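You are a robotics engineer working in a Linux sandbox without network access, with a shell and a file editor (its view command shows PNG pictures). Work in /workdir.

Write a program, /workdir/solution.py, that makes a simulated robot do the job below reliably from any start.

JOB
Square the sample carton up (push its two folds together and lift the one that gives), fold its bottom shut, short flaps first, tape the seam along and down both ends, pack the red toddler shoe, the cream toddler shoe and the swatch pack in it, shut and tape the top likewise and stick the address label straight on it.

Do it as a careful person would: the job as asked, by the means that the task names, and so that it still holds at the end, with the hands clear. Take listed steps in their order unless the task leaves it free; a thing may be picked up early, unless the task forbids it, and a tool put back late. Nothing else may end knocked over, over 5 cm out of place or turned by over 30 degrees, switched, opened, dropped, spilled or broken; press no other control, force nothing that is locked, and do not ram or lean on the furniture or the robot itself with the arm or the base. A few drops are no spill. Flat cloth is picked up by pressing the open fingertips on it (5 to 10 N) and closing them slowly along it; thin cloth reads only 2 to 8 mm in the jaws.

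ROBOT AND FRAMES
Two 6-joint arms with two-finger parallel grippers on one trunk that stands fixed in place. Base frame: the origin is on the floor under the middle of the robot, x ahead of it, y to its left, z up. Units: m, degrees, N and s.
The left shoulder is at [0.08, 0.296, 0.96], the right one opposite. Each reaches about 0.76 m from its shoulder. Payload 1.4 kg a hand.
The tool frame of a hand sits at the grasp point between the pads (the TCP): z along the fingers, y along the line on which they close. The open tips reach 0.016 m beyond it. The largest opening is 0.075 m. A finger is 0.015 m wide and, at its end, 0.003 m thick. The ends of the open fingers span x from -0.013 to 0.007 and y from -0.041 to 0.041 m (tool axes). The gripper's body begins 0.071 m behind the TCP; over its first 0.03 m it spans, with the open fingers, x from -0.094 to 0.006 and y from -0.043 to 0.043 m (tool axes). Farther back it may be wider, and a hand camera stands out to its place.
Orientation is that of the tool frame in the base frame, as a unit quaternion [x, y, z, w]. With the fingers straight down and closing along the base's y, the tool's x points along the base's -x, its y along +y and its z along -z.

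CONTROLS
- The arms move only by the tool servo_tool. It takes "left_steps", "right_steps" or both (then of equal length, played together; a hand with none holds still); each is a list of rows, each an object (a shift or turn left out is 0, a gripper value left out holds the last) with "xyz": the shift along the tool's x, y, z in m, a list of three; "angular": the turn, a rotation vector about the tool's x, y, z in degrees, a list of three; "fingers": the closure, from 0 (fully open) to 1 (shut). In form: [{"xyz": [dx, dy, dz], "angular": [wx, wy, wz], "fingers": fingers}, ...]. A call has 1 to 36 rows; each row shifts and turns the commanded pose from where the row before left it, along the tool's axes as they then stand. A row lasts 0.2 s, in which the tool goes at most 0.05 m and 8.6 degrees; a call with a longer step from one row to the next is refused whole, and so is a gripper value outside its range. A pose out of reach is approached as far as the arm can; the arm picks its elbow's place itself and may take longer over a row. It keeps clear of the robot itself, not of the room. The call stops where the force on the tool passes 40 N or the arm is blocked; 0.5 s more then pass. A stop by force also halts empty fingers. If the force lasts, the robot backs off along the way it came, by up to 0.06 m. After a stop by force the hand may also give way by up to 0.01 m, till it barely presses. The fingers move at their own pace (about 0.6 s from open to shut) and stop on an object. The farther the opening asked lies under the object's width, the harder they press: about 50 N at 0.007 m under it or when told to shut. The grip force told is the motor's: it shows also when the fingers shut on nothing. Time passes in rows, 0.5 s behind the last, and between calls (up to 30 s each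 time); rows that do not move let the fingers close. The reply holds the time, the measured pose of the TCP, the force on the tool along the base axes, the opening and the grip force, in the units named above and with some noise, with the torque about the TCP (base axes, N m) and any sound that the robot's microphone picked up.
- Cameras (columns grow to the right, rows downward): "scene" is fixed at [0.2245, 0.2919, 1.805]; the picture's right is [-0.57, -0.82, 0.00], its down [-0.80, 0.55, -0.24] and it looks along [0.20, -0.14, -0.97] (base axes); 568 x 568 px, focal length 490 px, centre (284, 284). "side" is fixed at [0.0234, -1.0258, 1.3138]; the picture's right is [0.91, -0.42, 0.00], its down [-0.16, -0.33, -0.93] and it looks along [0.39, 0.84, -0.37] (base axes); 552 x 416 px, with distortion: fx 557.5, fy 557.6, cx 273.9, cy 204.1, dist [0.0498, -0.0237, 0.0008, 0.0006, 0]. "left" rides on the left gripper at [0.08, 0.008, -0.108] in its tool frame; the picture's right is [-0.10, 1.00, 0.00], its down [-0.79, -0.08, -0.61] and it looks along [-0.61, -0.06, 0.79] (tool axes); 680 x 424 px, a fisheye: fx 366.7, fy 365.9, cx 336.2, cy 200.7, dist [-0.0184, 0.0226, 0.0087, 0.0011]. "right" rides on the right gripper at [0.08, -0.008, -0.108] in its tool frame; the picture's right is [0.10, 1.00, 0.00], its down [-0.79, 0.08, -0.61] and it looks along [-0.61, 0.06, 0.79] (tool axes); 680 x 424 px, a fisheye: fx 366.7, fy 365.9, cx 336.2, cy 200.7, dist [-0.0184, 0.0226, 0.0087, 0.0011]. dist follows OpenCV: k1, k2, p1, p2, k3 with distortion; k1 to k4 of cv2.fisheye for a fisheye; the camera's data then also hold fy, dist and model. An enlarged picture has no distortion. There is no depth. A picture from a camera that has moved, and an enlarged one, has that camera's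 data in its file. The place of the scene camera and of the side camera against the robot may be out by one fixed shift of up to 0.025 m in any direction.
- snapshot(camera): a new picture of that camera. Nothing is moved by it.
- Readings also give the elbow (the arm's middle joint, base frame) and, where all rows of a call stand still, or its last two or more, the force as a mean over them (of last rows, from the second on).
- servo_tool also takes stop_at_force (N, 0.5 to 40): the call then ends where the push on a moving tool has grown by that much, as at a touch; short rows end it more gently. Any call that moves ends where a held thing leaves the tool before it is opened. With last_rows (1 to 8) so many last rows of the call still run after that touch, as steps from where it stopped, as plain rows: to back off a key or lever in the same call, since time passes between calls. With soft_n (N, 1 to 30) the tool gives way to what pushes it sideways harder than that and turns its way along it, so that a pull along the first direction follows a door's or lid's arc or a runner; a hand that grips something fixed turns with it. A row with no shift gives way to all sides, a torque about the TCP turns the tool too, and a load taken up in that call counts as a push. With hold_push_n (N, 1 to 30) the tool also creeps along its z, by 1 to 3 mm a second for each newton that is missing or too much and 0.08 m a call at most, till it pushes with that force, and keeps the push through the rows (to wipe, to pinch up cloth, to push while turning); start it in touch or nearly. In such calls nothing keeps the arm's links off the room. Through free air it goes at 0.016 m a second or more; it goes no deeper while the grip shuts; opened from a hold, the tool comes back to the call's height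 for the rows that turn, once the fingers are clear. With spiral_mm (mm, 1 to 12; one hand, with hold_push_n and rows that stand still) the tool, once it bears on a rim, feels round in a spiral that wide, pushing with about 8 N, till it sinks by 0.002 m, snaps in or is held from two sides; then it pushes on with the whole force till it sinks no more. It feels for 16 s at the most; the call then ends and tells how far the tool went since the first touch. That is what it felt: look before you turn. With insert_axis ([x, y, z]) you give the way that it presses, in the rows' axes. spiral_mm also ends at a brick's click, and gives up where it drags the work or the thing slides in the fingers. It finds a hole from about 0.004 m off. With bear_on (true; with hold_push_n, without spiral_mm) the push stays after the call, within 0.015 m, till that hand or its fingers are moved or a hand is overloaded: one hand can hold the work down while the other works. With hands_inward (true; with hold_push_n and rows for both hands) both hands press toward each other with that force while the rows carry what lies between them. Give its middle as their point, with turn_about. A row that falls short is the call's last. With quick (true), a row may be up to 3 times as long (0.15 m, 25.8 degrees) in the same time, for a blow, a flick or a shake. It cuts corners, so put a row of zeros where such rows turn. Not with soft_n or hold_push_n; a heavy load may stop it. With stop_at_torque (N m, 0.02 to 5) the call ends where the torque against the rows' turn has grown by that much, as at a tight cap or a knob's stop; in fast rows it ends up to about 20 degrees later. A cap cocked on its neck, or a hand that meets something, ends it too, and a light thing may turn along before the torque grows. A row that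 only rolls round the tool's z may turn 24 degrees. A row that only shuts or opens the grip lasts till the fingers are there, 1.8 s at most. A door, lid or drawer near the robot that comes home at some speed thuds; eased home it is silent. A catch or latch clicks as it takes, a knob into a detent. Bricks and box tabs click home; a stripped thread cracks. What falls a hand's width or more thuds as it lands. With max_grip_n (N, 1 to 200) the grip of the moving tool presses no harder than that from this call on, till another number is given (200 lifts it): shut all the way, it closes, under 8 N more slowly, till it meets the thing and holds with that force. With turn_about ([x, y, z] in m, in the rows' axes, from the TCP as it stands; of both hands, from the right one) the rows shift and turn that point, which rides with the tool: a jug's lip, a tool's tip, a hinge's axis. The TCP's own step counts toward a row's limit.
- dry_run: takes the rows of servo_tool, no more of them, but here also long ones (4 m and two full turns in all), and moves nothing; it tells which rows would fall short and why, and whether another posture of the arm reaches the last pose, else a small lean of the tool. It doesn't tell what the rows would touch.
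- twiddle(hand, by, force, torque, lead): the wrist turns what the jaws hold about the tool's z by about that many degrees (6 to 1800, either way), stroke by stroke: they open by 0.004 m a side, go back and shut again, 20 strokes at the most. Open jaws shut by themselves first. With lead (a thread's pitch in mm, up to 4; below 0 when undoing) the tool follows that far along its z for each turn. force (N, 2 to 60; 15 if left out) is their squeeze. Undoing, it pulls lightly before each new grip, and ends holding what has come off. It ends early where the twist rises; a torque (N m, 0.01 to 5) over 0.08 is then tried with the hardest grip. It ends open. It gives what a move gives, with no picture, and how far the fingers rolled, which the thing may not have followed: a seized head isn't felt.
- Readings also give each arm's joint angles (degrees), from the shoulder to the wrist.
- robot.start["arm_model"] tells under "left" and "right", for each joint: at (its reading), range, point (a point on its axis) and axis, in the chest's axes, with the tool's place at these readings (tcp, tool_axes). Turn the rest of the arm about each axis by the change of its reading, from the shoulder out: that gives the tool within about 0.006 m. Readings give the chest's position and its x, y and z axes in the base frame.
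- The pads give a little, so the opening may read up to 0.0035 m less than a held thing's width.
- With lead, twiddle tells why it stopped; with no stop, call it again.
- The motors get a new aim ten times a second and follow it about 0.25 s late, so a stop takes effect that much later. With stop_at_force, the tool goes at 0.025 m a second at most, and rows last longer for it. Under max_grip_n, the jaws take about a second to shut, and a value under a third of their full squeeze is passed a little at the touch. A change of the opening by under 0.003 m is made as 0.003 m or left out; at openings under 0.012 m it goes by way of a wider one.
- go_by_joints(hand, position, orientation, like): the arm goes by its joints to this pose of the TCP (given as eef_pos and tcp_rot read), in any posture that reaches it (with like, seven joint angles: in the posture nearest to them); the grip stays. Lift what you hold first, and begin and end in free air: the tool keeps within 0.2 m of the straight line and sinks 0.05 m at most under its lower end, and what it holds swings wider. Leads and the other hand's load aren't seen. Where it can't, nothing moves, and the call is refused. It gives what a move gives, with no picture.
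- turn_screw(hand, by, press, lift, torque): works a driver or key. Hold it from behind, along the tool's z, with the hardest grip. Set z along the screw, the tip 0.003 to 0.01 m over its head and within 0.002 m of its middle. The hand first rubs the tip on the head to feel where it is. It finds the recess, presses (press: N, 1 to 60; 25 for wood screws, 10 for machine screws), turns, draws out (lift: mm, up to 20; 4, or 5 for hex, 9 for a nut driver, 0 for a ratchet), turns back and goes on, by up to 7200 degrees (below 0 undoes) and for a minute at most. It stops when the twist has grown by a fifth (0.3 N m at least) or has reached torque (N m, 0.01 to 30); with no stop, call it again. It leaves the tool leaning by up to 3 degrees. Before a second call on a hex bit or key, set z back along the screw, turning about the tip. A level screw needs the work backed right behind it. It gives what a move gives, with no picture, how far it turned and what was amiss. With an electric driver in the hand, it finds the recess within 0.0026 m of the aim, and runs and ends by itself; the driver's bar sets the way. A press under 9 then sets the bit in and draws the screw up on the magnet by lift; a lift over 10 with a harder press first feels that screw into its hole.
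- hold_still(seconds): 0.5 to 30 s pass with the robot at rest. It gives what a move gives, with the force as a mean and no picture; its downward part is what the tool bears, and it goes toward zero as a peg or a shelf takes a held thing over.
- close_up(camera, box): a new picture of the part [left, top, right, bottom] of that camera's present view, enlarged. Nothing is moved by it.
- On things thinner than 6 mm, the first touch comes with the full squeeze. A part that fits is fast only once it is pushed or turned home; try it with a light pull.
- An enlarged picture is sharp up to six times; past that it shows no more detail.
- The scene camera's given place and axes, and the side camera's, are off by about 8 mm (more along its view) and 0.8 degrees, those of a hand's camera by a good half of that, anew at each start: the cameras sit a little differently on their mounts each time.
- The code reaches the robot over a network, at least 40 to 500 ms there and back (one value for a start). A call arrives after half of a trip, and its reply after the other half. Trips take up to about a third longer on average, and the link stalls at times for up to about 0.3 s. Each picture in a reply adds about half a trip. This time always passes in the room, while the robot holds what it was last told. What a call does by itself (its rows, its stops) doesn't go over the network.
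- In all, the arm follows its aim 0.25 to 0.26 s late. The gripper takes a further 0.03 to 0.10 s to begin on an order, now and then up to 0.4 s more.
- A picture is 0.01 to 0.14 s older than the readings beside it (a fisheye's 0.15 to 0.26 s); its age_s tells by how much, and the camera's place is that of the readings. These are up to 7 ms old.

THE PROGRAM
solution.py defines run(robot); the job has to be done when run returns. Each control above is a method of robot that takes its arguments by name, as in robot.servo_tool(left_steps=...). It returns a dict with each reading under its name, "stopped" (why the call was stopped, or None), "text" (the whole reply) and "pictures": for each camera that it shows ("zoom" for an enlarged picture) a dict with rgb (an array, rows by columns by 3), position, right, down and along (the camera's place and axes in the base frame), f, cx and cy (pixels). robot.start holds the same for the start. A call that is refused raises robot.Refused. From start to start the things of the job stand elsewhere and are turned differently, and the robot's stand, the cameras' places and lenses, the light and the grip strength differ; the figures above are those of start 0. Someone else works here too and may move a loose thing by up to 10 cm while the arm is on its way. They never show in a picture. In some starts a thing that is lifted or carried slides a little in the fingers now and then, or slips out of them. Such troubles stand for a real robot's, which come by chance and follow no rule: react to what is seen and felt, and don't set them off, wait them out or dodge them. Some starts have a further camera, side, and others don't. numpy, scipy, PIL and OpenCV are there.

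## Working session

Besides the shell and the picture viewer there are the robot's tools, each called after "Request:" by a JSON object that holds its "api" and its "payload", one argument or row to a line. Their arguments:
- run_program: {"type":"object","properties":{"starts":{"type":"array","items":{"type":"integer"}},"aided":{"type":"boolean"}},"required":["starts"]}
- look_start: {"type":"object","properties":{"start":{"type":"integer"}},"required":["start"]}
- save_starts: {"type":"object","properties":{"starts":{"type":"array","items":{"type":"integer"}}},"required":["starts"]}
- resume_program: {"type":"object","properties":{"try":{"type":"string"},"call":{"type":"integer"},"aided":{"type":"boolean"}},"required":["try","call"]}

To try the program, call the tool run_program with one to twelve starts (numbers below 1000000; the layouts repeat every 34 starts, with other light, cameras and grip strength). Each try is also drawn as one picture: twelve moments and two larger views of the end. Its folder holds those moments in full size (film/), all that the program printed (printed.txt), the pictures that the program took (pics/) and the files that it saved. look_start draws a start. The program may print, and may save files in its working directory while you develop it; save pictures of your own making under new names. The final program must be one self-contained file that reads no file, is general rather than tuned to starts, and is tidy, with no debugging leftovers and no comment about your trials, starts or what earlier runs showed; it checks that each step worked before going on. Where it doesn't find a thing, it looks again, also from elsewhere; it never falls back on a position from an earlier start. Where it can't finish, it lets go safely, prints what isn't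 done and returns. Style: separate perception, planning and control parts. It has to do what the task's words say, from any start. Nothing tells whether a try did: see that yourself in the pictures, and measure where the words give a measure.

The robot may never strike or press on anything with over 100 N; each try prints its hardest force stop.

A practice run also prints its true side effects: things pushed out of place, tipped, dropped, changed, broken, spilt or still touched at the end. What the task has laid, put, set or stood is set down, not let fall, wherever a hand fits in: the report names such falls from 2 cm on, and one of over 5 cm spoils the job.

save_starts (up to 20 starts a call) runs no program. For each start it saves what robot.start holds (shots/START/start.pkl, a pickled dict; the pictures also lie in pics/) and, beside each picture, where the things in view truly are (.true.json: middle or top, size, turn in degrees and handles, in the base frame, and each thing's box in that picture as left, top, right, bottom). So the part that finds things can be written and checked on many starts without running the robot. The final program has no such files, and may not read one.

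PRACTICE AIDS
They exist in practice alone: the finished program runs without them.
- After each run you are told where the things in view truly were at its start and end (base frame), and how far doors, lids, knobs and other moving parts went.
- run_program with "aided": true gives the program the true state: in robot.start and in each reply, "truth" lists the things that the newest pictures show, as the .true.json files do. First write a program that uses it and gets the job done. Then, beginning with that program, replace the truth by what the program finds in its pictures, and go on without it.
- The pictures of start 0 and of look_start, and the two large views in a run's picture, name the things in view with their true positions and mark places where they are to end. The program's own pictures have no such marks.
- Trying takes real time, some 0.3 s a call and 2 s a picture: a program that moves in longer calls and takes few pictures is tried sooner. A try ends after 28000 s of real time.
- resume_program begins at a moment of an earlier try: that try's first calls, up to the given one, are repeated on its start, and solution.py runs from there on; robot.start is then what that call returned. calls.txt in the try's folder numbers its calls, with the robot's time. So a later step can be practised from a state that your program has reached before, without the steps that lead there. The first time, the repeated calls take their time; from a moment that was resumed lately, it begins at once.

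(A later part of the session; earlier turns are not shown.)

```bash
cd /workdir && sed -n 1,330p src/b_perception.py
```

```text
# ======================================================================================================
# PERCEPTION
# ======================================================================================================

BOX_EDGES = [(a, a + bit) for a in range(8) for bit in (1, 2, 4) if not a & bit]


class View:
    """A picture with its camera."""

    def __init__(self, picture):
        self.rgb = np.asarray(picture['rgb'], np.uint8)
        self.origin = np.array(picture['position'], float)
        self.axes = np.column_stack([picture['right'], picture['down'], picture['along']])
        self.focus = np.array([picture['f'], picture.get('fy', picture['f'])], float)
        self.middle = np.array([picture['cx'], picture['cy']], float) - 0.5
        self.fisheye = picture['dist'] if picture.get('model') == 'fisheye' else None

    def placed(self, origin, axes):
        view = copy.copy(self)
        view.origin, view.axes = origin, axes
        return view

    def project(self, points):
        local = (np.asarray(points) - self.origin) @ self.axes
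        if self.fisheye is None:
            return self.middle + self.focus * local[..., :2] / local[..., 2:]
        radius = np.linalg.norm(local[..., :2], axis=-1, keepdims=True) + 1e-9
        angle = np.arctan2(radius, local[..., 2:]).clip(0, 1.4)
        angle = angle * np.polyval([*self.fisheye[::-1], 1], angle ** 2)
        return self.middle + self.focus * local[..., :2] * angle / radius

    def on_level(self, pixels, z):
        """Where the rays through pixels of an undistorted picture meet the level z."""
        flat = (np.asarray(pixels, float) - self.middle) / self.focus
        rays = np.concatenate([flat, np.ones_like(flat[..., :1])], -1) @ self.axes.T
        return self.origin + rays * (z - self.origin[2]) / rays[..., 2:]

    def pixel_size(self, point):
        return np.linalg.norm(point - self.origin, axis=-1) / self.focus[0]

    def shows(self, pixels):
        return ((pixels > 3) & (pixels < np.array(self.rgb.shape[1::-1]) - 4)).all(-1)

    def silhouette(self, boxes):
        image = np.zeros(self.rgb.shape[:2], np.uint8)
        for box in boxes:
            points = self.project(box.corners() if self.fisheye is None else edge_points([box]))
            cv2.fillConvexPoly(image, cv2.convexHull(np.round(points * 16).astype(np.int32)), 1, shift=4)
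        return image > 0


def edge_points(boxes, count=10):
    """Points along the boxes' edges, leaving out the very short ones."""
    ends = np.array([box.corners() for box in boxes])[:, BOX_EDGES].reshape(-1, 2, 3)
    ends = ends[np.linalg.norm(ends[:, 0] - ends[:, 1], axis=1) > 0.012]
    share = ((np.arange(count) + 0.5) / count)[:, None]
    return (ends[:, :1] * (1 - share) + ends[:, 1:] * share).reshape(-1, 3)


def disc(radius):
    return cv2.getStructuringElement(cv2.MORPH_ELLIPSE, (2 * max(1, round(radius)) + 1,) * 2)


def morph(mask, operation, radius):
    return cv2.morphologyEx(mask.astype(np.uint8), operation, disc(radius)) > 0


def blobs(mask):
    """The connected parts of a mask with their holes filled, largest first."""
    contours = cv2.findContours(mask.astype(np.uint8), cv2.RETR_EXTERNAL, cv2.CHAIN_APPROX_NONE)[0]
    for contour in sorted(contours, key=cv2.contourArea, reverse=True):
        yield cv2.drawContours(np.zeros(mask.shape, np.uint8), [contour], 0, 1, -1) > 0


def filled(mask):
    contours = cv2.findContours(mask.astype(np.uint8), cv2.RETR_EXTERNAL, cv2.CHAIN_APPROX_NONE)[0]
    return cv2.drawContours(np.zeros(mask.shape, np.uint8), contours, -1, 1, -1) > 0


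def hull(mask):
    corners = cv2.convexHull(np.argwhere(mask)[:, ::-1].astype(np.int32))
    return cv2.fillConvexPoly(np.zeros(mask.shape, np.uint8), corners, 1) > 0


def signed_distance(mask):
    inside, outside = (cv2.distanceTransform(part.astype(np.uint8), cv2.DIST_L2, 5) for part in (mask, ~mask))
    return np.where(mask, 0.5 - inside, outside - 0.5).clip(-1000, 1000).astype(float)


def sample(image, pixels):
    return map_coordinates(image, np.moveaxis(pixels[..., ::-1], -1, 0), order=1, mode='nearest')


def outline_of(view, boxes):
    """Which of the boxes' edge points lie on their outline in the view."""
    pixels = view.project(edge_points(boxes))
    silhouette = filled(morph(view.silhouette(boxes), cv2.MORPH_CLOSE, 0.005 / view.pixel_size(boxes[0].centre)))
    return view.shows(pixels) & (sample(signed_distance(silhouette), pixels) > -1.3)


def table_white(view):
    """The table's colour in a view. Overexposure bleaches it; then its hue is taken from its lightly shaded parts."""
    spots = np.stack(np.meshgrid(np.arange(0.3, 0.68, 0.01), np.arange(-0.5, 0.55, 0.01), [TABLE]), -1).reshape(-1, 3)
    pixels = view.project(spots)
    columns, rows = pixels[view.shows(pixels)].astype(int).T
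    colours = view.rgb[rows, columns].astype(float)
    if len(colours) < 50:
        raise Trouble('the table is not in view')
    blue = colours[:, 2]
    low, high = np.percentile(blue[blue >= 0.68 * np.percentile(blue, 98)], (45, 80))
    white = np.median(colours[(blue >= low) & (blue <= high)], axis=0)
    shaded = colours[(blue > 0.6 * white[2]) & (blue < 0.8 * white[2])]
    if white.max() < 245 or len(shaded) < 20:
        return white
    return np.maximum(white, white[2] * np.median(shaded / shaded[:, 2:], axis=0) / (1.08, 1.04, 1))


class Look:
    """A view with its colours against the table's (how red, yellow and bright) and the part that the arms hide."""

    def __init__(self, view, white, balls=()):
        self.view = view
        self.pixel = (view.origin[2] - TABLE - 0.05) / view.focus[0]
        level = (cv2.GaussianBlur(view.rgb.astype(np.float32), (0, 0), 0.7) + 2) / (white + 2)
        self.red = np.log(level[..., 0] / level[..., 1])
        self.yellow = np.log(level[..., 1] / level[..., 2])
        self.bright = level[..., 1]
        warm = self.red + self.yellow
        self.brown = (warm > 0.27) & (self.red > 0.3 * self.yellow) & (self.red < 1.5 * self.yellow) & (self.bright > 0.045)
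        self.card = self.brown & (warm < 0.85) & (self.bright > 0.2)
        self.reddish = (self.red > 0.35) & (self.yellow < 0.35 * self.red)
        self.blue = (self.yellow < -0.2) & (self.red < 0.05)
        self.dark = (self.bright < 0.45) & (np.abs(self.red) + np.abs(self.yellow) < 0.3) | (self.bright < 0.1)
        hidden = np.zeros(self.red.shape, np.uint8)
        for ball in balls:
            centre = np.clip(view.project(ball[:3]), -1e5, 1e5).astype(int)
            cv2.circle(hidden, tuple(centre.tolist()), int((ball[3] + 0.012) / view.pixel_size(ball[:3])), 1, -1)
        self.hidden = hidden > 0

    def patches(self, mask, z, least=0.0):
        """Each connected part of a mask, with the rectangle that it covers on the level z: (part, place, length, width)."""
        for part in blobs(mask):
            contour = max(cv2.findContours(part.astype(np.uint8), cv2.RETR_EXTERNAL, cv2.CHAIN_APPROX_NONE)[0], key=len)
            points = self.view.on_level(contour[:, 0], z)[:, :2].astype(np.float32)
            if cv2.contourArea(points) < least:
                return
            centre, size, angle = cv2.minAreaRect(points * 1000)
            place = Placed(np.array([centre[0] / 1000, centre[1] / 1000, z]), angle + 90 * (size[1] > size[0]))
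            yield part, place, max(size) / 1000, min(size) / 1000

    def pairs(self, mask, z, least, longest):
        """Like patches, for the hull of each part on the table and of each two of them."""
        parts = [part for part, place, length, _ in self.patches(mask, z, least) if in_reach(place) and length < longest]
        for first, second in itertools.combinations_with_replacement(parts, 2):
            yield next(self.patches(hull(first | second), z))

    def clean(self, mask, specks=0.0, gaps=0.0):
        """A mask without specks and gaps up to these radii."""
        if specks:
            mask = morph(mask, cv2.MORPH_OPEN, specks / self.pixel)
        return morph(mask, cv2.MORPH_CLOSE, gaps / self.pixel) if gaps else mask

    def at(self, image, points):
        return sample(image.astype(float), self.view.project(np.array(points)))

    def fit(self, mask, model, count, reach=0.012):
        """Fits the outline of model(x), a list of boxes, to a mask; gives x and the share of the outline that agrees."""
        distance, x = signed_distance(mask), np.zeros(count + 1)
        size = self.view.pixel_size(model(x)[0].centre)
        for scale in (reach, reach / 3, 0.0015):
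            outline = outline_of(self.view, model(x))
            seen = outline & (self.at(self.hidden, edge_points(model(x))) < 0.5)
            if seen.sum() <= 0.45 * outline.sum():
                return x, 0.0

            def misfit(x):
                """The last of x is how many mm the mask spills over the outline."""
                return (self.at(distance, edge_points(model(x))[seen]) * size + x[-1] / 1000) / scale

            x = least_squares(lambda x: np.r_[misfit(x), 0.02 * x, x[-1] * 0.001 / scale], x, loss='cauchy', max_nfev=15, ftol=1e-3).x
        agrees = np.abs(misfit(x)) < 2.2
        slopes = np.array([misfit(x + step) - misfit(x - step) for step in np.eye(count + 1)[:2] * 2])[:, agrees] * 1.5 / 4
        return x, float(agrees.mean()) * (np.linalg.eigvalsh(slopes @ slopes.T)[0] > 3 and abs(x[-1]) < 7)


def nudged(thing, x):
    """A thing shifted by x[0] and x[1] mm and turned by x[2] degrees."""
    return thing.moved(x[0] / 1000, x[1] / 1000, x[2])


def in_reach(place, farthest=0.78):
    return 0.15 < place.centre[0] < farthest and abs(place.centre[1]) < 0.68


def find_flat_carton(look):
    mask = look.clean(look.card, 0.002, 0.005)
    for _, place, length, width in look.patches(look.clean(mask, 0.02), TABLE + 0.01, 0.05):
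        if abs(length - 2 * FlatCarton.HALF) < 0.04 and abs(width - HEIGHT - 2 * FLAP) < 0.04:
            def slot_brightness(flat):
                return min(look.at(look.bright, [flat.spot(along, across, TABLE + 0.012) for across in (-0.11, -0.08, 0.08, 0.11)]).mean()
                           for along in WIDTH - flat.HALF + np.arange(-0.02, 0.02, 0.001))

            flat = min((FlatCarton(place.centre, wrap(place.heading + half) - 90) for half in (90, 270)), key=slot_brightness)
            x, agreement = look.fit(mask, lambda x: nudged(flat, x).boxes(), 3)
            if agreement > 0.6:
                return nudged(flat, x)
    return None


def find_carton(look, *states, least=0.62, most_hidden=0.25, bent=False):
    """The flat or squared carton, in that one of the states which fits best; their places need only be rough.
    With `bent`, so do the angles of the upper flaps."""
    colour = look.card if isinstance(states[0], FlatCarton) else look.brown
    walled_in = look.clean(filled(look.clean(colour, gaps=0.005)), 0.02)
    mask = look.clean(look.clean(colour | walled_in, gaps=0.001), 0.002, 0.005)
    mask = np.any([part for part, *_ in look.patches(mask, TABLE, 0.003)] or [mask], axis=0)
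    bulk = next(blobs(look.clean(next(blobs(mask), mask), 0.03)), None)
    if bulk is None:
        return None

    def middle(image):
        return look.view.on_level(np.argwhere(image).mean(0)[::-1], TABLE + 0.1) if image.any() else ZERO

    def limp(state):
        return isinstance(state, Carton) and state.lower == OPEN and state.upper != SHUT

    def least_card(state):
        """A label may cover a part of the finished carton."""
        return 0.7 if isinstance(state, Carton) and state.lower == state.upper == SHUT else 0.88

    def mirrored(state):
        """A carton that lies nearly flat has the same outline as one folded the other way, which its creases do not allow."""
        return limp(state) and state.lying and state.shear > 50

    def fit(start):
        def varied(x):
            return replace(nudged(start, x), shear=start.shear + x[3]) if limp(start) else nudged(start, x)

        def boxes(x):
            return (replace(varied(x), upper=tuple(start.upper + 0.2 * x[-4:-1])) if loose else varied(x)).boxes()

        loose = bent and isinstance(start, Carton) and start.upper != SHUT
        x, agreement = look.fit(mask, boxes, 3 + limp(start) + 3 * loose)
        covered = look.view.silhouette(boxes(x))
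        likely = (agreement > least and look.hidden[filled(covered)].mean() < most_hidden and not mirrored(varied(x))
                  and (mask | look.dark | look.reddish)[covered & ~look.hidden].mean() > least_card(start) and top_agrees(look, varied(x)))
        return agreement * likely, varied(x)

    def centred(state):
        return state.moved(*(middle(bulk) - middle(filled(look.view.silhouette(state.boxes()))))[:2])

    fits = [fit(state) for state in states]
    starts = [centred(state) for state in states]
    starts += [centred(replace(state, shear=shear)) for state in states if limp(state) for shear in (0, -25) if abs(shear - state.shear) > 12]
    for turned in (0, 15, -15, 35, -35, 60, -60, 90):
        if max(agreement for agreement, _ in fits) > (0.85 if abs(turned) < 30 else 0):
            break
        fits += [fit(start.moved(0, 0, turned)) for start in starts if abs(turned) < 40 or not (limp(start) and start.lying)]
    agreement, carton = max(fits, key=lambda found: found[0])
    return carton if agreement else None


def top_agrees(look, carton):
    """With one end shut, the carton has nearly the same outline whichever way up. Its top tells: hollow, taped, or plain with a crease."""
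    def brightness(acrosses):
        spots = [carton.spot(along, across, z) for along in np.linspace(-0.11, 0.11, 23) for across in acrosses]
        return look.at(look.bright, spots)[look.at(look.hidden, spots) < 0.5]

    def shaded(acrosses, ratio):
        darker, brighter = np.percentile(brightness(acrosses), (15, 85))
        return darker < max(ratio * brighter, 0.33)

    def darkest_line(across):
        return min(np.median(brightness([across + offset])) for offset in np.linspace(-0.006, 0.006, 7))

    if isinstance(carton, FlatCarton) or {carton.upper, carton.lower} != {OPEN, SHUT}:
        return True
    z = TABLE + (WIDTH + 2 * BOARD if carton.lying else HEIGHT + FLAP)
    open_end, beside_seam = -1 if carton.upper == OPEN else 1, np.linspace(0.042, 0.075, 4)
    plain, has_tape = not shaded(open_end * np.linspace(-0.04, 0.075, 6), 0.7), np.mean(taped(look, carton, z)) > 0.4
    if carton.lying:
        return plain and not has_tape and darkest_line(open_end * HEIGHT / 2) < darkest_line(open_end * (FLAP - HEIGHT / 2))
    hollow = shaded(np.r_[-beside_seam, beside_seam], 0.62)
    return hollow and not plain if carton.upper == OPEN else has_tape and not hollow


def taped(look, carton, z):
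    """For each twelfth of the carton's middle line, from left to right: whether its colour differs from the card's beside it."""
    def colour(along, offsets):
        points = [carton.spot(along + step, offset, z) for step in (-0.003, 0, 0.003) for offset in offsets]
        return np.median([look.at(look.red, points), look.at(look.yellow, points), np.log(look.at(look.bright, points)) / 2], axis=1)

    return [np.linalg.norm(colour(along, (-0.014, -0.008, 0.008, 0.014)) - colour(along, (-0.04, -0.034, 0.034, 0.04))) > 0.05
            for along in (np.arange(12) - 5.5) * LENGTH / 12]


def flap_angle(look, carton, outward):
    """How far the upper long flap on the side `outward` is folded, by where its free edge shows; None if it is hidden.
    An edge is only a shadow's if the outline has card where no other than an upright flap can be."""
    def outline(angle):
        long = (angle, 90) if outward @ carton.across < 0 else (90, angle)
        return filled(look.view.silhouette(replace(carton, upper=(90, *long)).boxes()))

    spread = np.linspace(-0.46, 0.46, 23)[:, None] * carton.along * LENGTH
    contrasts = {}
    for angle in range(14, 66):
        edge = carton.on_flap(outward, angle, FLAP)[0] + spread
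        edge = edge[look.at(look.hidden, edge) < 0.5]
        if len(edge) < 12:
            return None
        sides = [look.at(look.bright, edge + outward * step) for step in (-0.002, 0.002)]
        contrasts[angle] = np.median(np.abs(np.log(sides[0] / sides[1])))
    angle = max(contrasts, key=contrasts.get)
    beyond = look.brown[outline(0) & ~outline(angle) & ~look.hidden]
    upright = len(beyond) * look.pixel ** 2 > 0.005 * LENGTH and beyond.mean() > 0.5
    return 0 if upright or contrasts[angle] < 0.15 else angle


def find_gun(look):
    """The handle is a bar of a brighter red than the shoe's; the head beside it tells which way round and which way up the gun lies."""
    scarlet = look.clean(look.reddish & (look.bright * np.exp(look.red) > 0.52), 0.002)
    red = look.clean(look.reddish & morph(scarlet, cv2.MORPH_DILATE, 0.003 / look.pixel), 0.002)
    for part, place, length, width in look.patches(red, TABLE + 0.035, 0.001):
        if 0.075 < length < 0.155 and width < 0.055 and in_reach(place, 0.9):
            gun = max(guns_with_handle(place, length), key=partial(head_likeness, look))
            x, agreement = look.fit(part, lambda x: nudged(gun, x).handle(), 3, reach=0.006)
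            covered = gun.cant == 180
            gun = gun if covered else nudged(gun, x)
```

```bash
cd /workdir && sed -n 330,628p src/b_perception.py
```

```text
            gun = gun if covered else nudged(gun, x)
            if head_likeness(look, gun) > 0.6 and (covered or agreement > 0.6):
                return gun
    return None


def guns_with_handle(place, length):
    """Guns in all their rests, whose handles have one end in common with this bar."""
    for way, skew, end, rest in itertools.product((0, 180), (0, -8, 8), (1, -1), Gun.RESTS):
        bar = place.moved(0, 0, way + skew)
        gun = Gun(bar.spot(end * length / 2, 0, TABLE), wrap(bar.heading), *rest)
        yield gun.moved(*(gun.centre - gun.point(Gun.HANDLE + AHEAD * end * 0.063))[:2])


def head_likeness(look, gun):
    """How well the picture agrees with the gun's head: a grey plate, a brown roll with a red hub, a roller, and nothing brown round it."""
    plain, facing = ~look.brown & ~look.reddish, np.sign(gun.frame[:, 2] @ (look.view.origin - gun.point(gun.ROLL)))
    parts = [(gun.wheel(gun.ROLL, 0.07, 0.042), plain), (gun.wheel(gun.ROLL, 0.05, 0.024), look.brown),
             (gun.wheel(gun.ROLL + UP * 0.025 * facing, 0.035, 0.001), look.reddish),
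             (gun.wheel(gun.ROLLER, Gun.ROLLER_RADIUS, 0.025), look.brown | look.dark)]
    parts.insert(1 if facing > 0 else 4, (gun.plate(), plain))
    free, shares, weights = ~look.hidden, [0], [1]
    for boxes, colour in parts[::-1]:
        shown = look.view.silhouette(boxes) & free
        free = free & ~shown
        if shown.any():
            shares.append(colour[shown].mean())
            weights.append(min(math.sqrt(shown.sum()) * look.pixel * 1000, 40) * (0.5 if colour is plain else 1))
    return np.average(shares, weights=weights) * (sum(weights) > 75)


def find_held_gun(look, middle, axes):
    """By the two rims of its roll: how far the gun has drooped in the fingers from this pose, and how far it lies to the side."""
    spokes = turn(UP, np.arange(0, 360, 5)) @ AHEAD
    spokes = spokes[spokes @ axes.T @ unit(look.view.origin - middle) > 0.3]
    rims = Gun.ROLL + np.vstack([spokes * Gun.ROLL_RADIUS + UP * side for side in (-0.024, 0.024)])
    droops, slides = np.array(list(itertools.product(np.arange(-8, 16, 0.5), np.arange(-0.016, 0.016, 0.0005)))).T
    offsets = slides[:, None] - np.sin(np.radians(droops))[:, None] * (rims - Gun.GRIP)[:, 0]
    points, step = middle + rims @ axes.T + offsets[..., None] * axes[:, 2], 0.0012 * axes[:, 2]
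    contrasts = [look.at(image, points + step) - look.at(image, points - step) for image in (np.log(look.bright) / 2, look.red, look.yellow)]
    sharpness = np.tanh(np.linalg.norm(contrasts, axis=0) / 0.2).mean(1) - (droops / 60) ** 2 - (slides / 0.06) ** 2
    best = sharpness.argmax()
    return (droops[best], slides[best] * axes[:, 2]) if sharpness[best] > 0.45 else (0.0, ZERO)


def heel_share(look, shoe, mask):
    return look.at(mask, [shoe.spot(-back, aside, TABLE + 0.03) for back in np.linspace(0.01, 0.055, 10) for aside in (-0.008, 0, 0.008)]).mean()


def shoe_along(look, part, place):
    """A shoe on the long axis of a part, and how far along it the part's bulk lies."""
    points = look.view.on_level(np.argwhere(part)[:, ::-1], place.centre[2])
    shoe = Shoe(place.centre, heading_of(np.linalg.eigh(np.cov(points[:, :2].T))[1][:, 1]))
    along, across, _ = (points.mean(0) - shoe.centre) @ shoe.axes
    return replace(shoe, centre=shoe.centre + shoe.across * across), along


def as_shoe(look, mask, insole=None):
    """The part of a mask that has the size of a shoe and covers the insole, which shows at the heel's end.

    The heel stands higher than the toe, so in a slanting view the shoe seems longer and turned.
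    """
    for part, place, length, width in look.patches(mask, TABLE + 0.02, 0.0035):
        slant = (place.centre - look.view.origin) / (look.view.origin[2] - TABLE)
        along, across, _ = np.abs(slant @ place.axes)
        if (0.125 - 0.015 * along < length < 0.157 + 0.045 * along and 0.041 < width < 0.062 + 0.015 * across and in_reach(place)
                and (insole is None or part[insole].mean() > 0.8)):
            shoe, _ = shoe_along(look, part, place)
            shoe = max((shoe, shoe.moved(0, 0, 180)), key=lambda shoe: heel_share(look, shoe, ~look.reddish if insole is None else insole))
            return shoe.moved(0, 0, 15 * slant @ shoe.across - 2)
    return None


def find_red_shoe(look):
    """Its brown insole tells it from the gun's handle, and its red toe from anything of card."""
    uppers = [hull(part) for part, *_ in look.patches(look.clean(look.reddish, gaps=0.004), TABLE + 0.02, 0.0015)]
    for mask in [look.reddish | look.brown, look.reddish | look.brown & look.clean(look.reddish, gaps=0.025), *uppers]:
        shoe = as_shoe(look, look.clean(look.clean(mask, gaps=0.004), 0.004))
        if shoe and heel_share(look, shoe, ~look.reddish) > 0.3 and heel_share(look, shoe.moved(0, 0, 180), look.reddish) > 0.5:
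            return shoe
    return find_overturned_shoe(look)


def find_cream_shoe(look):
    """Its brown insole tells where it is; a little more yellow than the table, or a sharp edge, tells its outline."""
    yellow = cv2.GaussianBlur(look.yellow, (0, 0), 1.5)
    edge = np.abs(cv2.GaussianBlur(look.bright, (0, 0), 3) - look.bright)
    for insole, place, length, width in look.patches(look.clean(look.brown, 0.002, 0.002), TABLE + 0.025, 0.0005):
        rim = morph(insole, cv2.MORPH_DILATE, 0.008 / look.view.pixel_size(place.centre)) & ~insole
        if length < 0.095 and width < 0.045 and length > 1.6 * width and in_reach(place) and look.reddish[rim].mean() < 0.1:
            table = np.median(look.at(yellow, place.centre + turn(UP, np.arange(0, 360, 10)) @ (0.07, 0, 0)))
            for step, sharp in itertools.product((0.04, 0.03, 0.055, 0.022), (0.06, 0.035)):
                shoe = as_shoe(look, look.clean(np.any(list(itertools.islice(blobs(look.clean(
                    (yellow > table + step) | (edge > sharp) | insole, gaps=0.002)), 12)), axis=0), 0.007), insole)
                if shoe:
                    return shoe
    return find_overturned_shoe(look)


def find_overturned_shoe(look):
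    """A shoe that has fallen over shows its dark brown sole, which is broader toward the toe. A gleam may cut it in two."""
    for limit in (0.28, 0.35, 0.2):
        sole = (look.bright < limit) & ~look.reddish & ~(look.brown & (look.yellow > 0.2))
        for part, place, length, width in look.pairs(look.clean(sole | look.reddish, 0.006), TABLE + 0.03, 0.0007, 0.162):
            rim = morph(part, cv2.MORPH_DILATE, 0.015 / look.pixel) & ~part
            whole = look.view.shows(np.argwhere(part)[:, ::-1]).all() and not look.hidden[part].any()
            dark = sole[part].mean() > 0.3 and (look.bright[part] < 0.45).mean() > 0.85 and (look.bright[rim] > 0.45).mean() > 0.5
            if whole and dark and np.median(look.red[part]) > 0.06 and 0.124 < length < 0.162 and 0.036 < width < 0.062:
                shoe, bulk = shoe_along(look, part, place)
                return shoe.moved(0, 0, 180 * (bulk < 0))
    return None


def find_swatch(look):
    """The pack is blue at both ends of its white band."""
    for _, place, length, width in look.pairs(look.clean(look.blue, 0.002), TABLE + Swatch.SIZE[2], 0.0003, 0.09):
        if abs(length - Swatch.SIZE[0]) < 0.012 and abs(width - Swatch.SIZE[1]) < 0.012:
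            return Swatch(place.centre, place.heading)
    return None


def find_label_on_feeder(look):
    """The label is the bright tongue that reaches into the dark top of the feeder."""
    top = TABLE + Label.FEEDER_HEIGHT
    dark = look.clean(look.dark, 0.004)
    for part, place, length, width in look.patches(dark, top, 0.004):
        if not (length < 0.19 and width > 0.1 and in_reach(place)):
            continue
        for _, tongue, *size in look.patches(look.clean(hull(part) & ~part, 0.01), top, 0.004):
            ways = [(Label(tongue.centre, wrap(tongue.heading + 90 * quarter)), size[quarter % 2] / 2) for quarter in range(4)]
            label, half = min(ways, key=lambda way: look.at(part, [way[0].spot(way[1] + out, aside, top) for out in (0.003, 0.007, 0.011)
                                                                  for aside in (-0.02, 0, 0.02)]).mean())
            label = replace(label, centre=label.spot(Label.HALF[0] - half, 0, top))
            free_end = look.view.silhouette([label.block((0.025, 0.1), (-0.07, 0.07), 0.074, 0.076)])
            shown = copy.copy(look)
            shown.hidden = look.hidden | free_end
            x, agreement = shown.fit(~part, lambda x: nudged(label, x).sheet(), 3, reach=0.006)
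            if agreement > 0.75:
                return nudged(label, x)
    return None


def find_label_on_carton(look, carton, shape=Label.sheet):
    """The label on the shut carton, or None, and the carton, which may have been nudged."""
    x, agreement = look.fit(filled(look.clean(look.brown, 0.002, 0.005)), lambda x: nudged(carton, x).boxes(), 3)
    carton = nudged(carton, x) if agreement > 0.55 else carton
    height = carton.top - TABLE
    top = look.view.silhouette([carton.block((-LENGTH / 2, LENGTH / 2), (-WIDTH / 2 - BOARD, WIDTH / 2 + BOARD), height, height)])
    mask = look.clean(look.clean(top & (look.red + look.yellow < 0.18) & (look.bright > 0.5), gaps=0.004), 0.004)
    for _, place, *_ in look.patches(mask, carton.top + 0.002, 0.003):
        label = Label(place.centre, carton.heading)
        x, agreement = look.fit(mask, lambda x: shape(nudged(label, x)), 3)
        if agreement > 0.55:
            return nudged(label, x), carton
    return None, carton


def is_background(views):
    """Whether a point of the tool shows the table in a hand's first view and card in its second, rather than a held thing."""
    first, second = (cv2.getRectSubPix(view.rgb, (15, 9), view.project(point).tolist()).mean((0, 1)) + 4 for view, point in views)
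    red, _, blue = second / first
    return first[2] > 0.5 * np.percentile(views[0][0].rgb[..., 2], 90) and blue < 0.6 and red > 1.2 * blue


def find_table_edge(look):
    """The table's front edge, as x = slope * y + offset: the line along which its bright top meets something darker."""
    lines = np.array(list(itertools.product(np.arange(-0.3, 0.3, 0.015), np.arange(0.14, 0.42, 0.004))))
    ys = np.arange(-0.6, 0.6, 0.02)
    points = (lines[:, :1] * ys + lines[:, 1:])[..., None] * AHEAD + ys[:, None] * LEFTWARD + TABLE * UP
    inner, outer = (look.at(look.bright, points + AHEAD * step) for step in (0.011, -0.003))
    return tuple(lines[(np.log(inner / outer).clip(0, 0.2) * (inner > 0.6)).mean(1).argmax()])


def find_fingertips(looks, camera):
    """The open fingertips in a hand's camera (placed in the tool frame): the top of what is dark in all of its looks."""
    fingers = morph(np.max([look.bright for look in looks], axis=0) < 0.42, cv2.MORPH_OPEN, 1)
    expected = camera.project(Calibration.FINGERTIPS)
    rows, columns = np.nonzero(np.any([part for part in itertools.islice(blobs(fingers), 2) if part[-60:].any()] or [fingers], axis=0))
    tips = []
    for column, _ in expected:
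        near = np.abs(columns - column) < 70
        if not near.any():
            return None
        end = near & (rows < rows[near].min() + 3)
        tips.append((columns[end].mean(), rows[near].min() - 0.5))
    return np.array(tips) if np.abs(tips - expected).max() < 65 else None


class Calibration:
    """Finds the errors of the arms' readings and of the cameras' places from the flat carton's outline in many looks."""
    FINGERTIPS = np.array([[0.005, -0.039, 0.016], [0.005, 0.039, 0.016]])
    FLAT_SPREAD = [0.03, 0.03, 3]
    SCENE_SPREAD = [0.014] * 3 + [0.6] * 3 + [1]
    HAND_SPREAD = [0.45, 0.25, 0.4, 2.3, 1.6, 2.0] + [0.0063] * 3 + [0.003, 0.003, 0.0075] + [0.35] * 3 + [1]

    def __init__(self, flat, scene_look, hand_looks):
        """hand_looks holds for each hand a list of (look, joint angles)."""
        self.start, self.scene_look, self.hand_looks = flat, scene_look, hand_looks
        self.spread = np.array(self.FLAT_SPREAD + self.SCENE_SPREAD + self.HAND_SPREAD * 2)
        self.cameras, self.tips = {}, {}
        for hand, looks in hand_looks.items():
            view, (tcp, axes, _, _) = looks[0][0].view, forward(hand, looks[0][1])
            self.cameras[hand] = view.placed(axes.T @ (view.origin - tcp), axes.T @ view.axes)
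            self.tips[hand] = find_fingertips([look for look, _ in looks], self.cameras[hand])
        self.looks = [scene_look] + [look for hand in SIDE for look, _ in hand_looks[hand]]
        self._unpack(np.zeros(len(self.spread)))
        self.distances = [signed_distance(self._carton_mask(look)) for look in self.looks]

    def _carton_mask(self, look):
        expected = look.view.silhouette(self.start.boxes())
        mask = morph(morph(look.card, cv2.MORPH_OPEN, 3), cv2.MORPH_CLOSE, 5)
        return np.any([part for part in itertools.islice(blobs(mask), 4) if expected[part].mean() > 0.4] or [mask], axis=0)

    def _unpack(self, x):
        flat, scene, *hands = np.split(x * self.spread, (3, 10, 26))
        self.flat = self.start.moved(*flat)
        self.scene_error = scene[:3], from_rotvec(scene[3:6])
        view = self.scene_look.view
        self.views = [view.placed(view.origin + scene[:3], self.scene_error[1] @ view.axes)]
        self.arm_error, self.mount_error, self.tip_misfit, self.spills = {}, {}, [], [scene[6]]
        for hand, values in zip(SIDE, hands):
            offsets, shift, slide, twist, spill = np.split(values, (6, 9, 12, 15))
            self.spills += [*spill] * len(self.hand_looks[hand])
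            self.arm_error[hand] = offsets, shift
            camera = self.cameras[hand]
            camera = camera.placed(camera.origin + camera.axes @ slide, camera.axes @ from_rotvec(twist))
            self.mount_error[hand] = camera.origin - self.cameras[hand].origin, camera.axes @ self.cameras[hand].axes.T
            tcps, frames, _, _ = forward(hand, np.array([joints for _, joints in self.hand_looks[hand]]) + offsets)
            self.views += [camera.placed(tcp + shift + axes @ camera.origin, axes @ camera.axes) for tcp, axes in zip(tcps, frames)]
            if self.tips[hand] is not None:
                self.tip_misfit.append((camera.project(self.FINGERTIPS) - self.tips[hand]).ravel() / 2)

    def solve(self):
        """Sets flat, scene_error, arm_error and mount_error; gives the share of all outlines that agrees."""
        x = np.zeros(len(self.spread))
        covers = [signed_distance(morph(look.dark, cv2.MORPH_OPEN, 5) | look.hidden) for look in self.looks]
        for scale, weight in ((40, 0.05), (20, 0.1), (8, 0.25), (3, 0.4), (1.5, 0.25)):
            points = edge_points(self.flat.boxes())
            chosen = [outline_of(view, self.flat.boxes()) & (sample(cover, view.project(points)) > min(scale, 15) + 3)
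                      for view, cover in zip(self.views, covers)]

            def misfit(x):
                self._unpack(x)
                points = edge_points(self.flat.boxes())
                return np.concatenate([sample(distance, view.project(points[seen])) + spill
                                       for view, distance, spill, seen in zip(self.views, self.distances, self.spills, chosen)])

            def residuals(x):
                off = misfit(x)
                return np.concatenate([weight * off / np.sqrt(1 + (off / scale) ** 2), *self.tip_misfit, x])

            x = least_squares(residuals, x, max_nfev=8, ftol=2e-3).x
            off = misfit(x)
        return float(np.mean(np.abs(off) < 2.5))


class Eyes:
    """Takes the pictures, with the measured errors of the cameras' places taken out."""

    def __init__(self, robot):
        self.robot = robot
        self.scene = View(robot.start['pictures']['scene'])
        self.white = table_white(self.scene)
        self.scene_error = ZERO, EYE
        self.mount_error = {hand: (ZERO, EYE) for hand in SIDE}

    def overview(self, balls):
        self.scene = View(self.robot.snapshot(camera='scene')['pictures']['scene'])
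        self.white = table_white(self.scene)
        return Look(self._righted(self.scene), self.white, balls)

    def zoom(self, centre, radius, balls):
        view = self._righted(self.scene)
        middle, half = view.project(centre), radius / view.pixel_size(centre)
        size = np.array(view.rgb.shape[1::-1])
        box = np.r_[np.clip(middle - half, 0, size - 20), np.clip(middle + half, 20, size)].round().astype(int)
        return Look(self._righted(View(self.robot.close_up(camera='scene', box=box.tolist())['pictures']['zoom'])), self.white, balls)

    def as_read(self, hand):
        """A hand camera's look, from where the readings put it."""
        view = View(self.robot.snapshot(camera=hand)['pictures'][hand])
        return Look(view, table_white(view))

    def hand_view(self, hand, pose, read_pose):
        (tcp, axes), (read_tcp, read_axes), (slide, twist) = pose, read_pose, self.mount_error[hand]
        view = View(self.robot.snapshot(camera=hand)['pictures'][hand])
        return view.placed(tcp + axes @ (read_axes.T @ (view.origin - read_tcp) + slide), axes @ twist @ read_axes.T @ view.axes)

    @staticmethod
    def from_above(view):
        """A hand camera's look, redrawn as if that camera looked straight down."""
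        down = View(dict(rgb=view.rgb, position=view.origin, right=-LEFTWARD, down=-AHEAD, along=-UP, f=420, cx=360, cy=360))
        pixels = view.project(down.on_level(np.indices((720, 720)).T, TABLE))
        down.rgb = cv2.remap(view.rgb, pixels.astype(np.float32), None, cv2.INTER_LINEAR)
        return Look(down, table_white(view))

    def _righted(self, view):
        shift, twist = self.scene_error
        return view.placed(view.origin + shift, twist @ view.axes)
```

```bash
cd /workdir && grep -n "def \|^class " src/c_planning.py && sed -n '/^def plan_short_flaps/,/^def plan_tape/p' src/c_planning.py | head -230
```

```text
24:def arm_balls(hand, joints, opening, load=NO_BALLS):
39:def balls_at(hand, aims):
44:def gap_to_boxes(balls, boxes):
48:def gap_between(first, second):
53:def gap_to_robot_and_table(balls):
60:class Bench:
66:    def beyond_edge(self, points):
69:    def boxes(self, *but):
74:    def room_for(self, carton):
86:class Stroke:
103:    def sound(self):
106:    def gets_to(self, name, boxes):
111:    def tracks(self):
121:    def strains(self, boxes):
136:def tune(build, place, bench, movable=False, but=(), **ranges):
146:    def stroke_for(x):
159:def cheapest(strokes):
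163:def best_place(plan, carton, bench):
165:    def rated(heading, ahead=0.0):
179:def find_route(hand, start, goal, opening, load, boxes, other):
185:    def gaps(joints):
192:    def rate(knots):
215:def aim_of(hand, joints, like):
220:def within_reach(hand, aim):
229:def aside(hand, swing):
234:def hand_axes(place, hand, pitch=0.0, lean=0.0, roll=0.0):
240:def both(aim, *keys, hands=tuple(SIDE)):
244:def of_hand(hand, left, right):
250:def line_of_sight(distance):
254:def plan_peek(spot, bench, work):
258:    def build(place, distance, **angles):
265:def plan_sight(flat, bench, pitch, lean, roll):
267:    def build(place, distance, apart, nearer, **angles):
268:        def aim(hand):
282:def plan_drag(carton, bench, goal):
286:    def build(flat, share, line, apart, nearer, pitch, lean):
287:        def state(part):
290:        def aim(hand, part, height, force):
305:def plan_square(carton, bench, movable=False):
309:    def build(flat, pitch, lean, across, slide):
312:        def aim(hand, x, z, lean, push=ZERO, at=TIPS):
316:        def pair(*rows):
319:        def beside(z, push=ZERO):
322:        def squeeze(force, z, up):
325:        def rise(angle, force, inward=0, outward=lean, at=TIPS):
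333:        def over(angle, inward, press, pull=1.1):
371:def plan_stand(carton, bench, goal):
373:    def build(carton, hand, first, last, lean, along, room, pull, goal_x, goal_y, goal_turn):
377:        def footing(angle):
383:        def aim(angle, up=0.0, opening=0.0, back=0.0):
406:def plan_tip(carton, bench, goal, movable=False):
408:    def build(carton, first, short, left_lean, right_lean, goal_x, goal_y, goal_turn):
413:        def aim(hand, angle, lift, gap, force, ease=0):
435:def plan_shift(carton, bench, goal):
437:    def build(carton, quarters, most, share, depth, **angles):
442:        def state(part):
446:        def aim(hand, part, up, gap, force):
473:def turning_spot(liked, bench):
477:    def lacks(shift):
491:def plan_bend(carton, bench):
493:    def build(carton, left_pitch, right_pitch, across):
494:        def aim(hand, angle, force, gap=BOARD, up=0.0):
509:def plan_short_flaps(carton, bench, bend, backing=None, movable=False):
512:    def build(carton, left_pitch, right_pitch, lean, across, radius):
513:        def aim(hand, angle, force, gap=0.004, out=0):
533:def long_flap_aim(carton, hand, pitch, lean, along, angle, force, gap=0.006, radius=0.065):
542:def plan_spread(carton, bench, bend, movable=False):
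544:    def build(carton, left_pitch, right_pitch, left_lean, right_lean):
545:        def aim(hand, angle, force, gap=0.003, radius=0.065):
558:def long_flaps_stroke(carton, left_pitch, right_pitch, left_lean, right_lean, backed=True):
565:    def aim(hand, *key, along=None):
569:    def bear(angle, force, against=ZERO):
572:    def back(gap, radius=0.047, against=ZERO):
597:def plan_long_flaps(carton, bench, movable=False):
602:def astride_aim(carton, hand, lean, along, angle, press=0.0, hold=0.0, gap=0.0, back=0.0):
617:def plan_straddle(carton, bench, movable=False):
620:    def build(carton, last, lean, along, **postures):
621:        def astride(hand, *key):
624:        def away(hand):
648:class Hold:
654:    def at(point, tilt, lean=0, roll=0):
660:    def grip(self):
664:    def pose(self, tcp, axes):
668:    def bearing(self, thing, share):
671:    def balls(self, balls):
675:    def aim(self, point, axes, of=ZERO, **more):
684:def gun_aim(tilt, point, axes, of=ZERO, borne=1.0, **more):
689:def gun_phases(gun, tilt):
690:    def aim(up, borne=0.0, opening=0.055):
696:def plan_carry_gun(carton, bench, home, rolled, movable):
701:    def build(carton, flip, grip, short, tilt, lean, goal_x, goal_y, goal_turn):
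705:        def aim(gun, up, borne=0.0, opening=0.0, back=0.0):
727:def plan_fetch_gun(carton, bench, home, movable=False):
737:def tape_phases(carton, tilt, top_angle, leg_angle, lean, along):
741:    def holder(up, opening, force, against=0):
744:    def roller(run, up, angle, push=ZERO):
770:def plan_tape(carton, bench, movable=False):
772:    def build(carton, tilt, **values):
784:def plan_draw_clear(carton, bench, name):
788:    def build(thing, pitch, way, heading):
792:        def aim(place, up, push=ZERO):
795:        def room(share):
809:def plan_pack(carton, bench, name, spot, heelward, sway, movable=False):
812:    def build(carton, flip, tilt, inner_tilt, lean, grip, level, inset):
820:        def inside(up, opening=0.0):
849:def label_on(carton, along, across=-0.039, turned=0.0):
853:def press_aim(label, hand, pitch, lean, opening, along, up, force=0):
857:def plan_label(carton, bench, bite, movable=False):
862:    def build(carton, flip, skew, dip, last_dip, along, pitch, lean):
867:        def pinch(label, dip, back, up, opening=0.0, force=0):
891:def plan_press_label(carton, bench, spot, movable=False):
893:    def build(carton, hand, lean):
def plan_short_flaps(carton, bench, bend, backing=None, movable=False):
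    """Each hand folds the short flap at its end by `bend` degrees, unless it is `backing` its wall against the other hand.
    Two fingertips at each end keep the tube square meanwhile."""
    def build(carton, left_pitch, right_pitch, lean, across, radius):
        def aim(hand, angle, force, gap=0.004, out=0):
            if hand == backing:
                angle, force, out = 0, 0.7 * force * max(cos_sin(angle)[0], 0), -0.015 - radius
            point, folding = carton.on_flap(-SIDE[hand] * carton.along, angle, radius + out, gap)
            leaning = np.interp(angle, (0, 90, 135, 160), (42, lean, 15, 8))
            axes = hand_axes(carton, hand, of_hand(hand, left_pitch, right_pitch), leaning, 90)
            return Aim(point + carton.across * across, axes, 0.055, folding * force, OUTER_CORNER)

        rest, keys = 0.6 * bend, [(angle, min(angle / 15, 3 + angle / 100)) for angle in np.linspace(0, bend, 9)]
        phases = {'come': both(aim, (0, 0, 0.055, 0.005), (0, 0, 0.025)),
                  'begin': both(aim, *keys[:3]),
                  'work': both(aim, *keys[3:]),
                  'ease': both(aim, (0.85 * bend, 3), (0.7 * bend, 1), (0.55 * bend, 0)),
                  'go': both(aim, (0.55 * bend, 0, 0.04, -0.015), (25, 0, 0.05, 0.025))}
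        return Stroke(phases, replace(carton, upper=(170, 0, 0)).boxes(), result=replace(carton, upper=(rest, 0, 0)))

    return tune(build, carton, bench, movable, left_pitch=(0, 2, 30), right_pitch=(0, 2, 30), lean=(22, 26, 36),
                across=(-0.02, 0, 0.025), radius=(0.054, 0.06, 0.063))


def long_flap_aim(carton, hand, pitch, lean, along, angle, force, gap=0.006, radius=0.065):
    """The left hand works the near long flap and the right hand the far one. A flap that has sprung back resists less up to where it was."""
    point, folding = carton.on_flap(-SIDE[hand] * carton.across, angle, radius, gap)
    axes = hand_axes(carton, hand, pitch - angle / 12, lean, 90)
    rest = carton.upper[of_hand(hand, 1, 2)]
    force *= np.interp(angle, (rest, 1.68 * rest), (0, 1)) if rest > 0 else 1
    return Aim(point - SIDE[hand] * carton.along * along, axes, push=folding * force)


def plan_spread(carton, bench, bend, movable=False):
    """A long flap that leans inward bars the short ones; both are bent outward, a little beyond what they spring back."""
    def build(carton, left_pitch, right_pitch, left_lean, right_lean):
        def aim(hand, angle, force, gap=0.003, radius=0.065):
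            posture = of_hand(hand, (left_pitch, left_lean), (right_pitch, right_lean))
            return long_flap_aim(carton, hand, *posture, 0, -angle, -force, -gap, radius)

        phases = {'come': both(aim, (0, 0, 0.035, 0.12), (0, 0, 0.035)),
                  'work': both(aim, *LONG_FLAP_FORCES[:4], (bend, 8)),
                  'ease': both(aim, (bend / 2, 2), (0, 0, 0.025)),
                  'go': both(aim, (0, 0, 0.025, 0.12))}
        return Stroke(phases, carton.boxes(), result=carton)

    return tune(build, carton, bench, movable, **{**LONG_FLAP_POSTURES, 'left_pitch': (-10, 0, 20), 'right_pitch': (0, 15, 30)})


def long_flaps_stroke(carton, left_pitch, right_pitch, left_lean, right_lean, backed=True):
    """One hand shuts the long flap that is further down, `backed` by the other hand low on the second flap, where that is stiff.
    Then it bears on its flap, which keeps the carton still while the other hand folds the second."""
    rest = dict(zip(SIDE, carton.upper[1:]))
    bearer, folder = ('left', 'right') if rest['left'] > rest['right'] + 8 else ('right', 'left')
    first = rest[bearer]

    def aim(hand, *key, along=None):
        posture = of_hand(hand, (left_pitch, left_lean), (right_pitch, right_lean))
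        return long_flap_aim(carton, hand, *posture, along or (0.035 if hand == bearer else -0.005), *key)

    def bear(angle, force, against=ZERO):
        return replace(aim(bearer, angle, 0, 0.006, 0.067 if backed else 0.06), push=-UP * force - 0.75 * at_height(against, 0))

    def back(gap, radius=0.047, against=ZERO):
        force = max(abs(against @ carton.across) + 0.3 * against[2], 0)
        return replace(aim(folder, rest[folder] + 0.8 * force, 0, gap, radius, along=-0.04), push=SIDE[folder] * carton.across * force)

    if backed:
        shutting = [aim(bearer, *key, 0.006, 0.063) for key in [(first, 0)] + [key for key in LONG_FLAP_FORCES if key[0] > first]]
        phases = {'come': {bearer: [aim(bearer, first, 0, 0.03, 0.1), aim(bearer, first, 0, 0.029, 0.062)],
                           folder: [back(0.04, 0.085), back(0.02)]},
                  'press': {bearer: shutting + [bear(90, 18)], folder: [back(0.006, against=aim.push) for aim in shutting]}}
        gaps = gap_to_boxes(balls_at('right', phases['come']['right']), carton.boxes()) - 0.002
    else:
        phases = {'come over': {bearer: [bear(first - 8, 0).shifted(UP * up) for up in (0.05, 0.02)]},
                  'press': {bearer: [bear(first, 0), bear(60, 8), bear(75, 11), bear(90, 18)]}}
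        gaps = ()
    effort, radius = of_hand(folder, (1.15, 0.069), (1, 0.065))
    folding = [aim(folder, angle, force * effort, 0.006, radius) for angle, force in LONG_FLAP_FORCES]
    phases.update({'come round': {folder: [aim(folder, 0, 0, 0.03, 0.1), aim(folder, 0, 0, 0.025, 0.062)]},
                   'fold': {folder: folding, bearer: [bear(90, 18, aim.push) for aim in folding]},
                   'ease': both(aim, (90, 6), (75, 2), (50, 0), (30, 0)),
                   'go': both(aim, (20, 0, 0.01, 0.085))})
    sweep = [box for angle in (30, 50, 70) for box in replace(carton, upper=(90, *of_hand(folder, (angle, 90), (90, angle)))).boxes()
             if box.centre[2] > carton.top]
    return Stroke(phases, gaps=[*gaps, *gap_to_boxes(balls_at(bearer, [bear(90, 0)]), sweep)], result=replace(carton, upper=SPRUNG))


def plan_long_flaps(carton, bench, movable=False):
    """For short flaps that stay down."""
    return tune(long_flaps_stroke, carton, bench, movable, **{**LONG_FLAP_POSTURES, 'right_pitch': (0, 12, 28, 2)})


def astride_aim(carton, hand, lean, along, angle, press=0.0, hold=0.0, gap=0.0, back=0.0):
    """The lower fingertip stays on one spot of the short flap and the upper pad on the far flap's edge, for neither slides."""
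    depth = 0.0565
    tip = carton.spot(0, WIDTH / 2 - 0.0355, carton.rim - 0.003)
    edge, folding = carton.on_flap(carton.across, angle, FLAP, 0)
    span = math.sqrt(np.sum((edge - tip) ** 2) - depth ** 2)
    pitch = heading_of(((edge - tip)[2], (tip - edge) @ carton.across)) + heading_of((depth, span))
    axes, down = hand_axes(carton, hand, pitch, lean, 90), turn(carton.along, pitch) @ -UP
    opening = min(span - 0.002 + gap, FULL_OPENING)
    upper = LEFTWARD * np.sign(axes[2, 1]) * opening / 2
    push = -UP * np.interp(angle, (30, 60), (6, 4.5)) - carton.across * np.interp(angle, (0, 10, 18, 32), (0, 1.6, 1.6, 0.3))
    return Aim(edge - folding * gap - SIDE[hand] * carton.along * along - axes[:, 2] * back, axes, opening, push * press,
               OUTER_CORNER + upper - axes.T @ down * depth, -hold, OUTER_CORNER - upper)


def plan_straddle(carton, bench, movable=False):
    """For short flaps that spring up: the lower fingertips hold them down while the closing jaws fold the far flap over them.
    Then the right hand takes that flap over, and the left one folds the near flap."""
    def build(carton, last, lean, along, **postures):
        def astride(hand, *key):
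            return astride_aim(carton, hand, lean, along, *key)

        def away(hand):
            out = astride(hand, last, 0, 0, 0.008, 0.075)
            return [astride(hand, last, 0, 0, 0.008, 0.004), out, out.shifted(UP * 0.05)]

        second = long_flaps_stroke(replace(carton, upper=(90, 0, last)), **postures, backed=False)
        press = second.phases.pop('press')['right']
        phases = {'come': both(astride, (0, 0, 0, 0.04, 0.095), (0, 0, 0, 0.033, 0.055)),
                  'hold': both(astride, (0, 0, 0, 0.01, 0.03), (0, 0, 4, 0.003)),
                  'work': both(astride, *[(angle, min(angle / 10, 1), 4) for angle in np.linspace(0, last, 12)]),
                  'leave': {'left': [astride('left', last, 1.9, 4)], 'right': away('right')},
                  'come over': second.phases.pop('come over'),
                  'take over': {'right': press[:2]},
                  'yield': {'left': away('left')},
                  'press': {'right': press[2:]},
                  **second.phases}
        bodies = np.array([balls_at(hand, path[-1:])[0, len(FINGER_BALLS):] for hand, path in phases['work'].items()])
        return replace(second, phases=phases, gaps=[*gap_to_boxes(bodies, carton.boxes()) + 0.008, *second.gaps])

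    return tune(build, carton, bench, movable, last=(54, 58, 59, 2), lean=(36, 44, 54), along=(0.072, 0.08, 0.088), **LONG_FLAP_POSTURES)


# --- Taping ---

@dataclass(frozen=True)
class Hold:
    """Where the middle and the axes of a held thing lie in the tool's frame."""
    middle: np.ndarray
    axes: np.ndarray

    @staticmethod
    def at(point, tilt, lean=0, roll=0):
        """The hold of a tool that grips this point of the thing from above, its fingers tilted toward the thing's x and leant about it."""
        tool = turn(AHEAD, lean) @ turn(LEFTWARD, -tilt) @ yaw(roll) @ np.diag([-1.0, 1, -1])
        return Hold(-tool.T @ point, tool.T)

    @property
    def grip(self):
        """The point of the thing that lies between the pads."""
        return -self.middle @ self.axes

    def pose(self, tcp, axes):
        """The thing's middle and axes at this pose of the tool."""
        return tcp + axes @ self.middle, axes @ self.axes

    def bearing(self, thing, share):
        return {'weight': thing.WEIGHT * share, 'weight_at': self.middle + self.axes @ thing.WEIGHT_AT}

    def balls(self, balls):
        balls = np.array(balls, float)
        return np.column_stack([self.middle + balls[:, :3] @ self.axes.T, balls[:, 3]])

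    def aim(self, point, axes, of=ZERO, **more):
        """The aim that brings the thing's point `of` there and gives the thing these axes."""
        return Aim(point, axes @ self.axes.T, at=self.middle + self.axes @ of, **more)


GUN_BALLS = [(*Gun.ROLL, 0.06), (*Gun.ROLLER + (0, 0, 0.016), 0.014), (*Gun.ROLLER - (0, 0, 0.016), 0.014),
             (0.105, -0.025, 0, 0.032), (-0.14, Gun.HANDLE[1], 0, 0.02), (-0.1, Gun.HANDLE[1], 0, 0.02)]


def gun_aim(tilt, point, axes, of=ZERO, borne=1.0, **more):
    hold = Hold.at(Gun.GRIP, tilt)
    return hold.aim(point, axes, of, **hold.bearing(Gun, borne), **more)


def gun_phases(gun, tilt):
    def aim(up, borne=0.0, opening=0.055):
        return gun_aim(tilt, gun.point(ZERO) + UP * up, gun.axes, borne=borne, opening=opening)

    return {'reach': {'left': [aim(0.1), aim(0.05)]}, 'grasp': {'left': [aim(0)]}, 'lift': {'left': [aim(0.014, 1, 0), aim(0.07, 1, 0)]}}


def plan_carry_gun(carton, bench, home, rolled, movable):
    """The gun is taken by its handle, rolled by so much and set down as near to its home as the arm allows."""
    gun = bench.things['gun']
    deeper = replace(bench, depth=max(bench.depth, bench.beyond_edge(edge_points(gun.handle())).max() + 0.03))

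    def build(carton, flip, grip, short, tilt, lean, goal_x, goal_y, goal_turn):
        after = replace(home.moved(goal_x, goal_y, goal_turn), cant=gun.cant + rolled, pitch=0 if rolled else gun.pitch)
        hold = Hold.at((grip, Gun.HANDLE[1], 0) + turn(AHEAD, lean - gun.cant) @ UP * short, tilt, lean - gun.cant, flip)

        def aim(gun, up, borne=0.0, opening=0.0, back=0.0):
            held = hold.aim(gun.point(hold.grip) + UP * up, gun.frame, hold.grip, opening=opening, **hold.bearing(Gun, borne))
            return held.shifted(-held.axes[:, 2] * back)

        phases = {'reach': [aim(gun, 0.03, 0, 0.06, 0.09), aim(gun, 0.006, 0, 0.06, 0.05)],
                  'grasp': [aim(gun, 0, 0, 0.06)],
                  'lift': [aim(gun, 0.016, 1, back=3 * short), aim(gun, 0.07, 1, back=3 * short)],
                  'over': [aim(after, 0.07, 1)],
                  'lay': [aim(after, 0.01, 1), aim(after, 0)],
                  'go': [aim(after, 0, 0, 0.06), aim(after, 0.004, 0, 0.06, 0.05), aim(after, 0.03, 0, 0.06, 0.09)]}
        lowest, outline = balls_at('left', phases['grasp'] + phases['go'][:1]), edge_points(after.boxes(), 2)
        closing = balls_at('left', [aim(gun, 0, 0, opening) for opening in (0.06, 0.04, 0.025)])
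        gaps = [*(lowest[..., 2].min(-1) - TABLE + 0.012), *(gap_to_boxes(closing, gun.boxes()[1:] + gun.plate()) + 0.006 * (not gun.cant)),
                min(box.distance(outline).min() for box in bench.boxes('gun') + carton.boxes()), bench.beyond_edge(after.centre) - 0.08]
        return Stroke({name: {'left': path} for name, path in phases.items()}, carton.boxes(), 0, load=hold.balls(GUN_BALLS),
                      gaps=gaps, result=after)

    return cheapest(tune(partial(build, flip=flip), carton, deeper, movable, ['gun'], grip=(-0.105, -0.08 if gun.cant else -0.066, -0.056),
                         short=(0, 0, 0.022 if gun.pitch else 0.01), tilt=(-50, 20, 60), lean=(-70, 0, 70, 3),
                         goal_x=(-0.15, 0, 0.1), goal_y=(-0.1, 0, 0.15), goal_turn=(-150, 0, 150, 2)) for flip in (0, 180))


def plan_fetch_gun(carton, bench, home, movable=False):
    """A fallen gun is brought home. If the arm has room, it is rolled so far that it topples onto the next rest toward its proper side."""
    gun = bench.things['gun']
    plain = plan_carry_gun(carton, bench, home, 0, movable)
    if not gun.cant:
        return plain
    rolling = plan_carry_gun(carton, bench, home, {90: -62, 180: 86, 270: 62}[gun.cant], movable)
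    return rolling if rolling.sound or plain.result.is_like(gun) else plain


def tape_phases(carton, tilt, top_angle, leg_angle, lean, along):
    """The right hand holds the flaps down; the roller runs from past the seam's middle to the left end and down the wall."""
```

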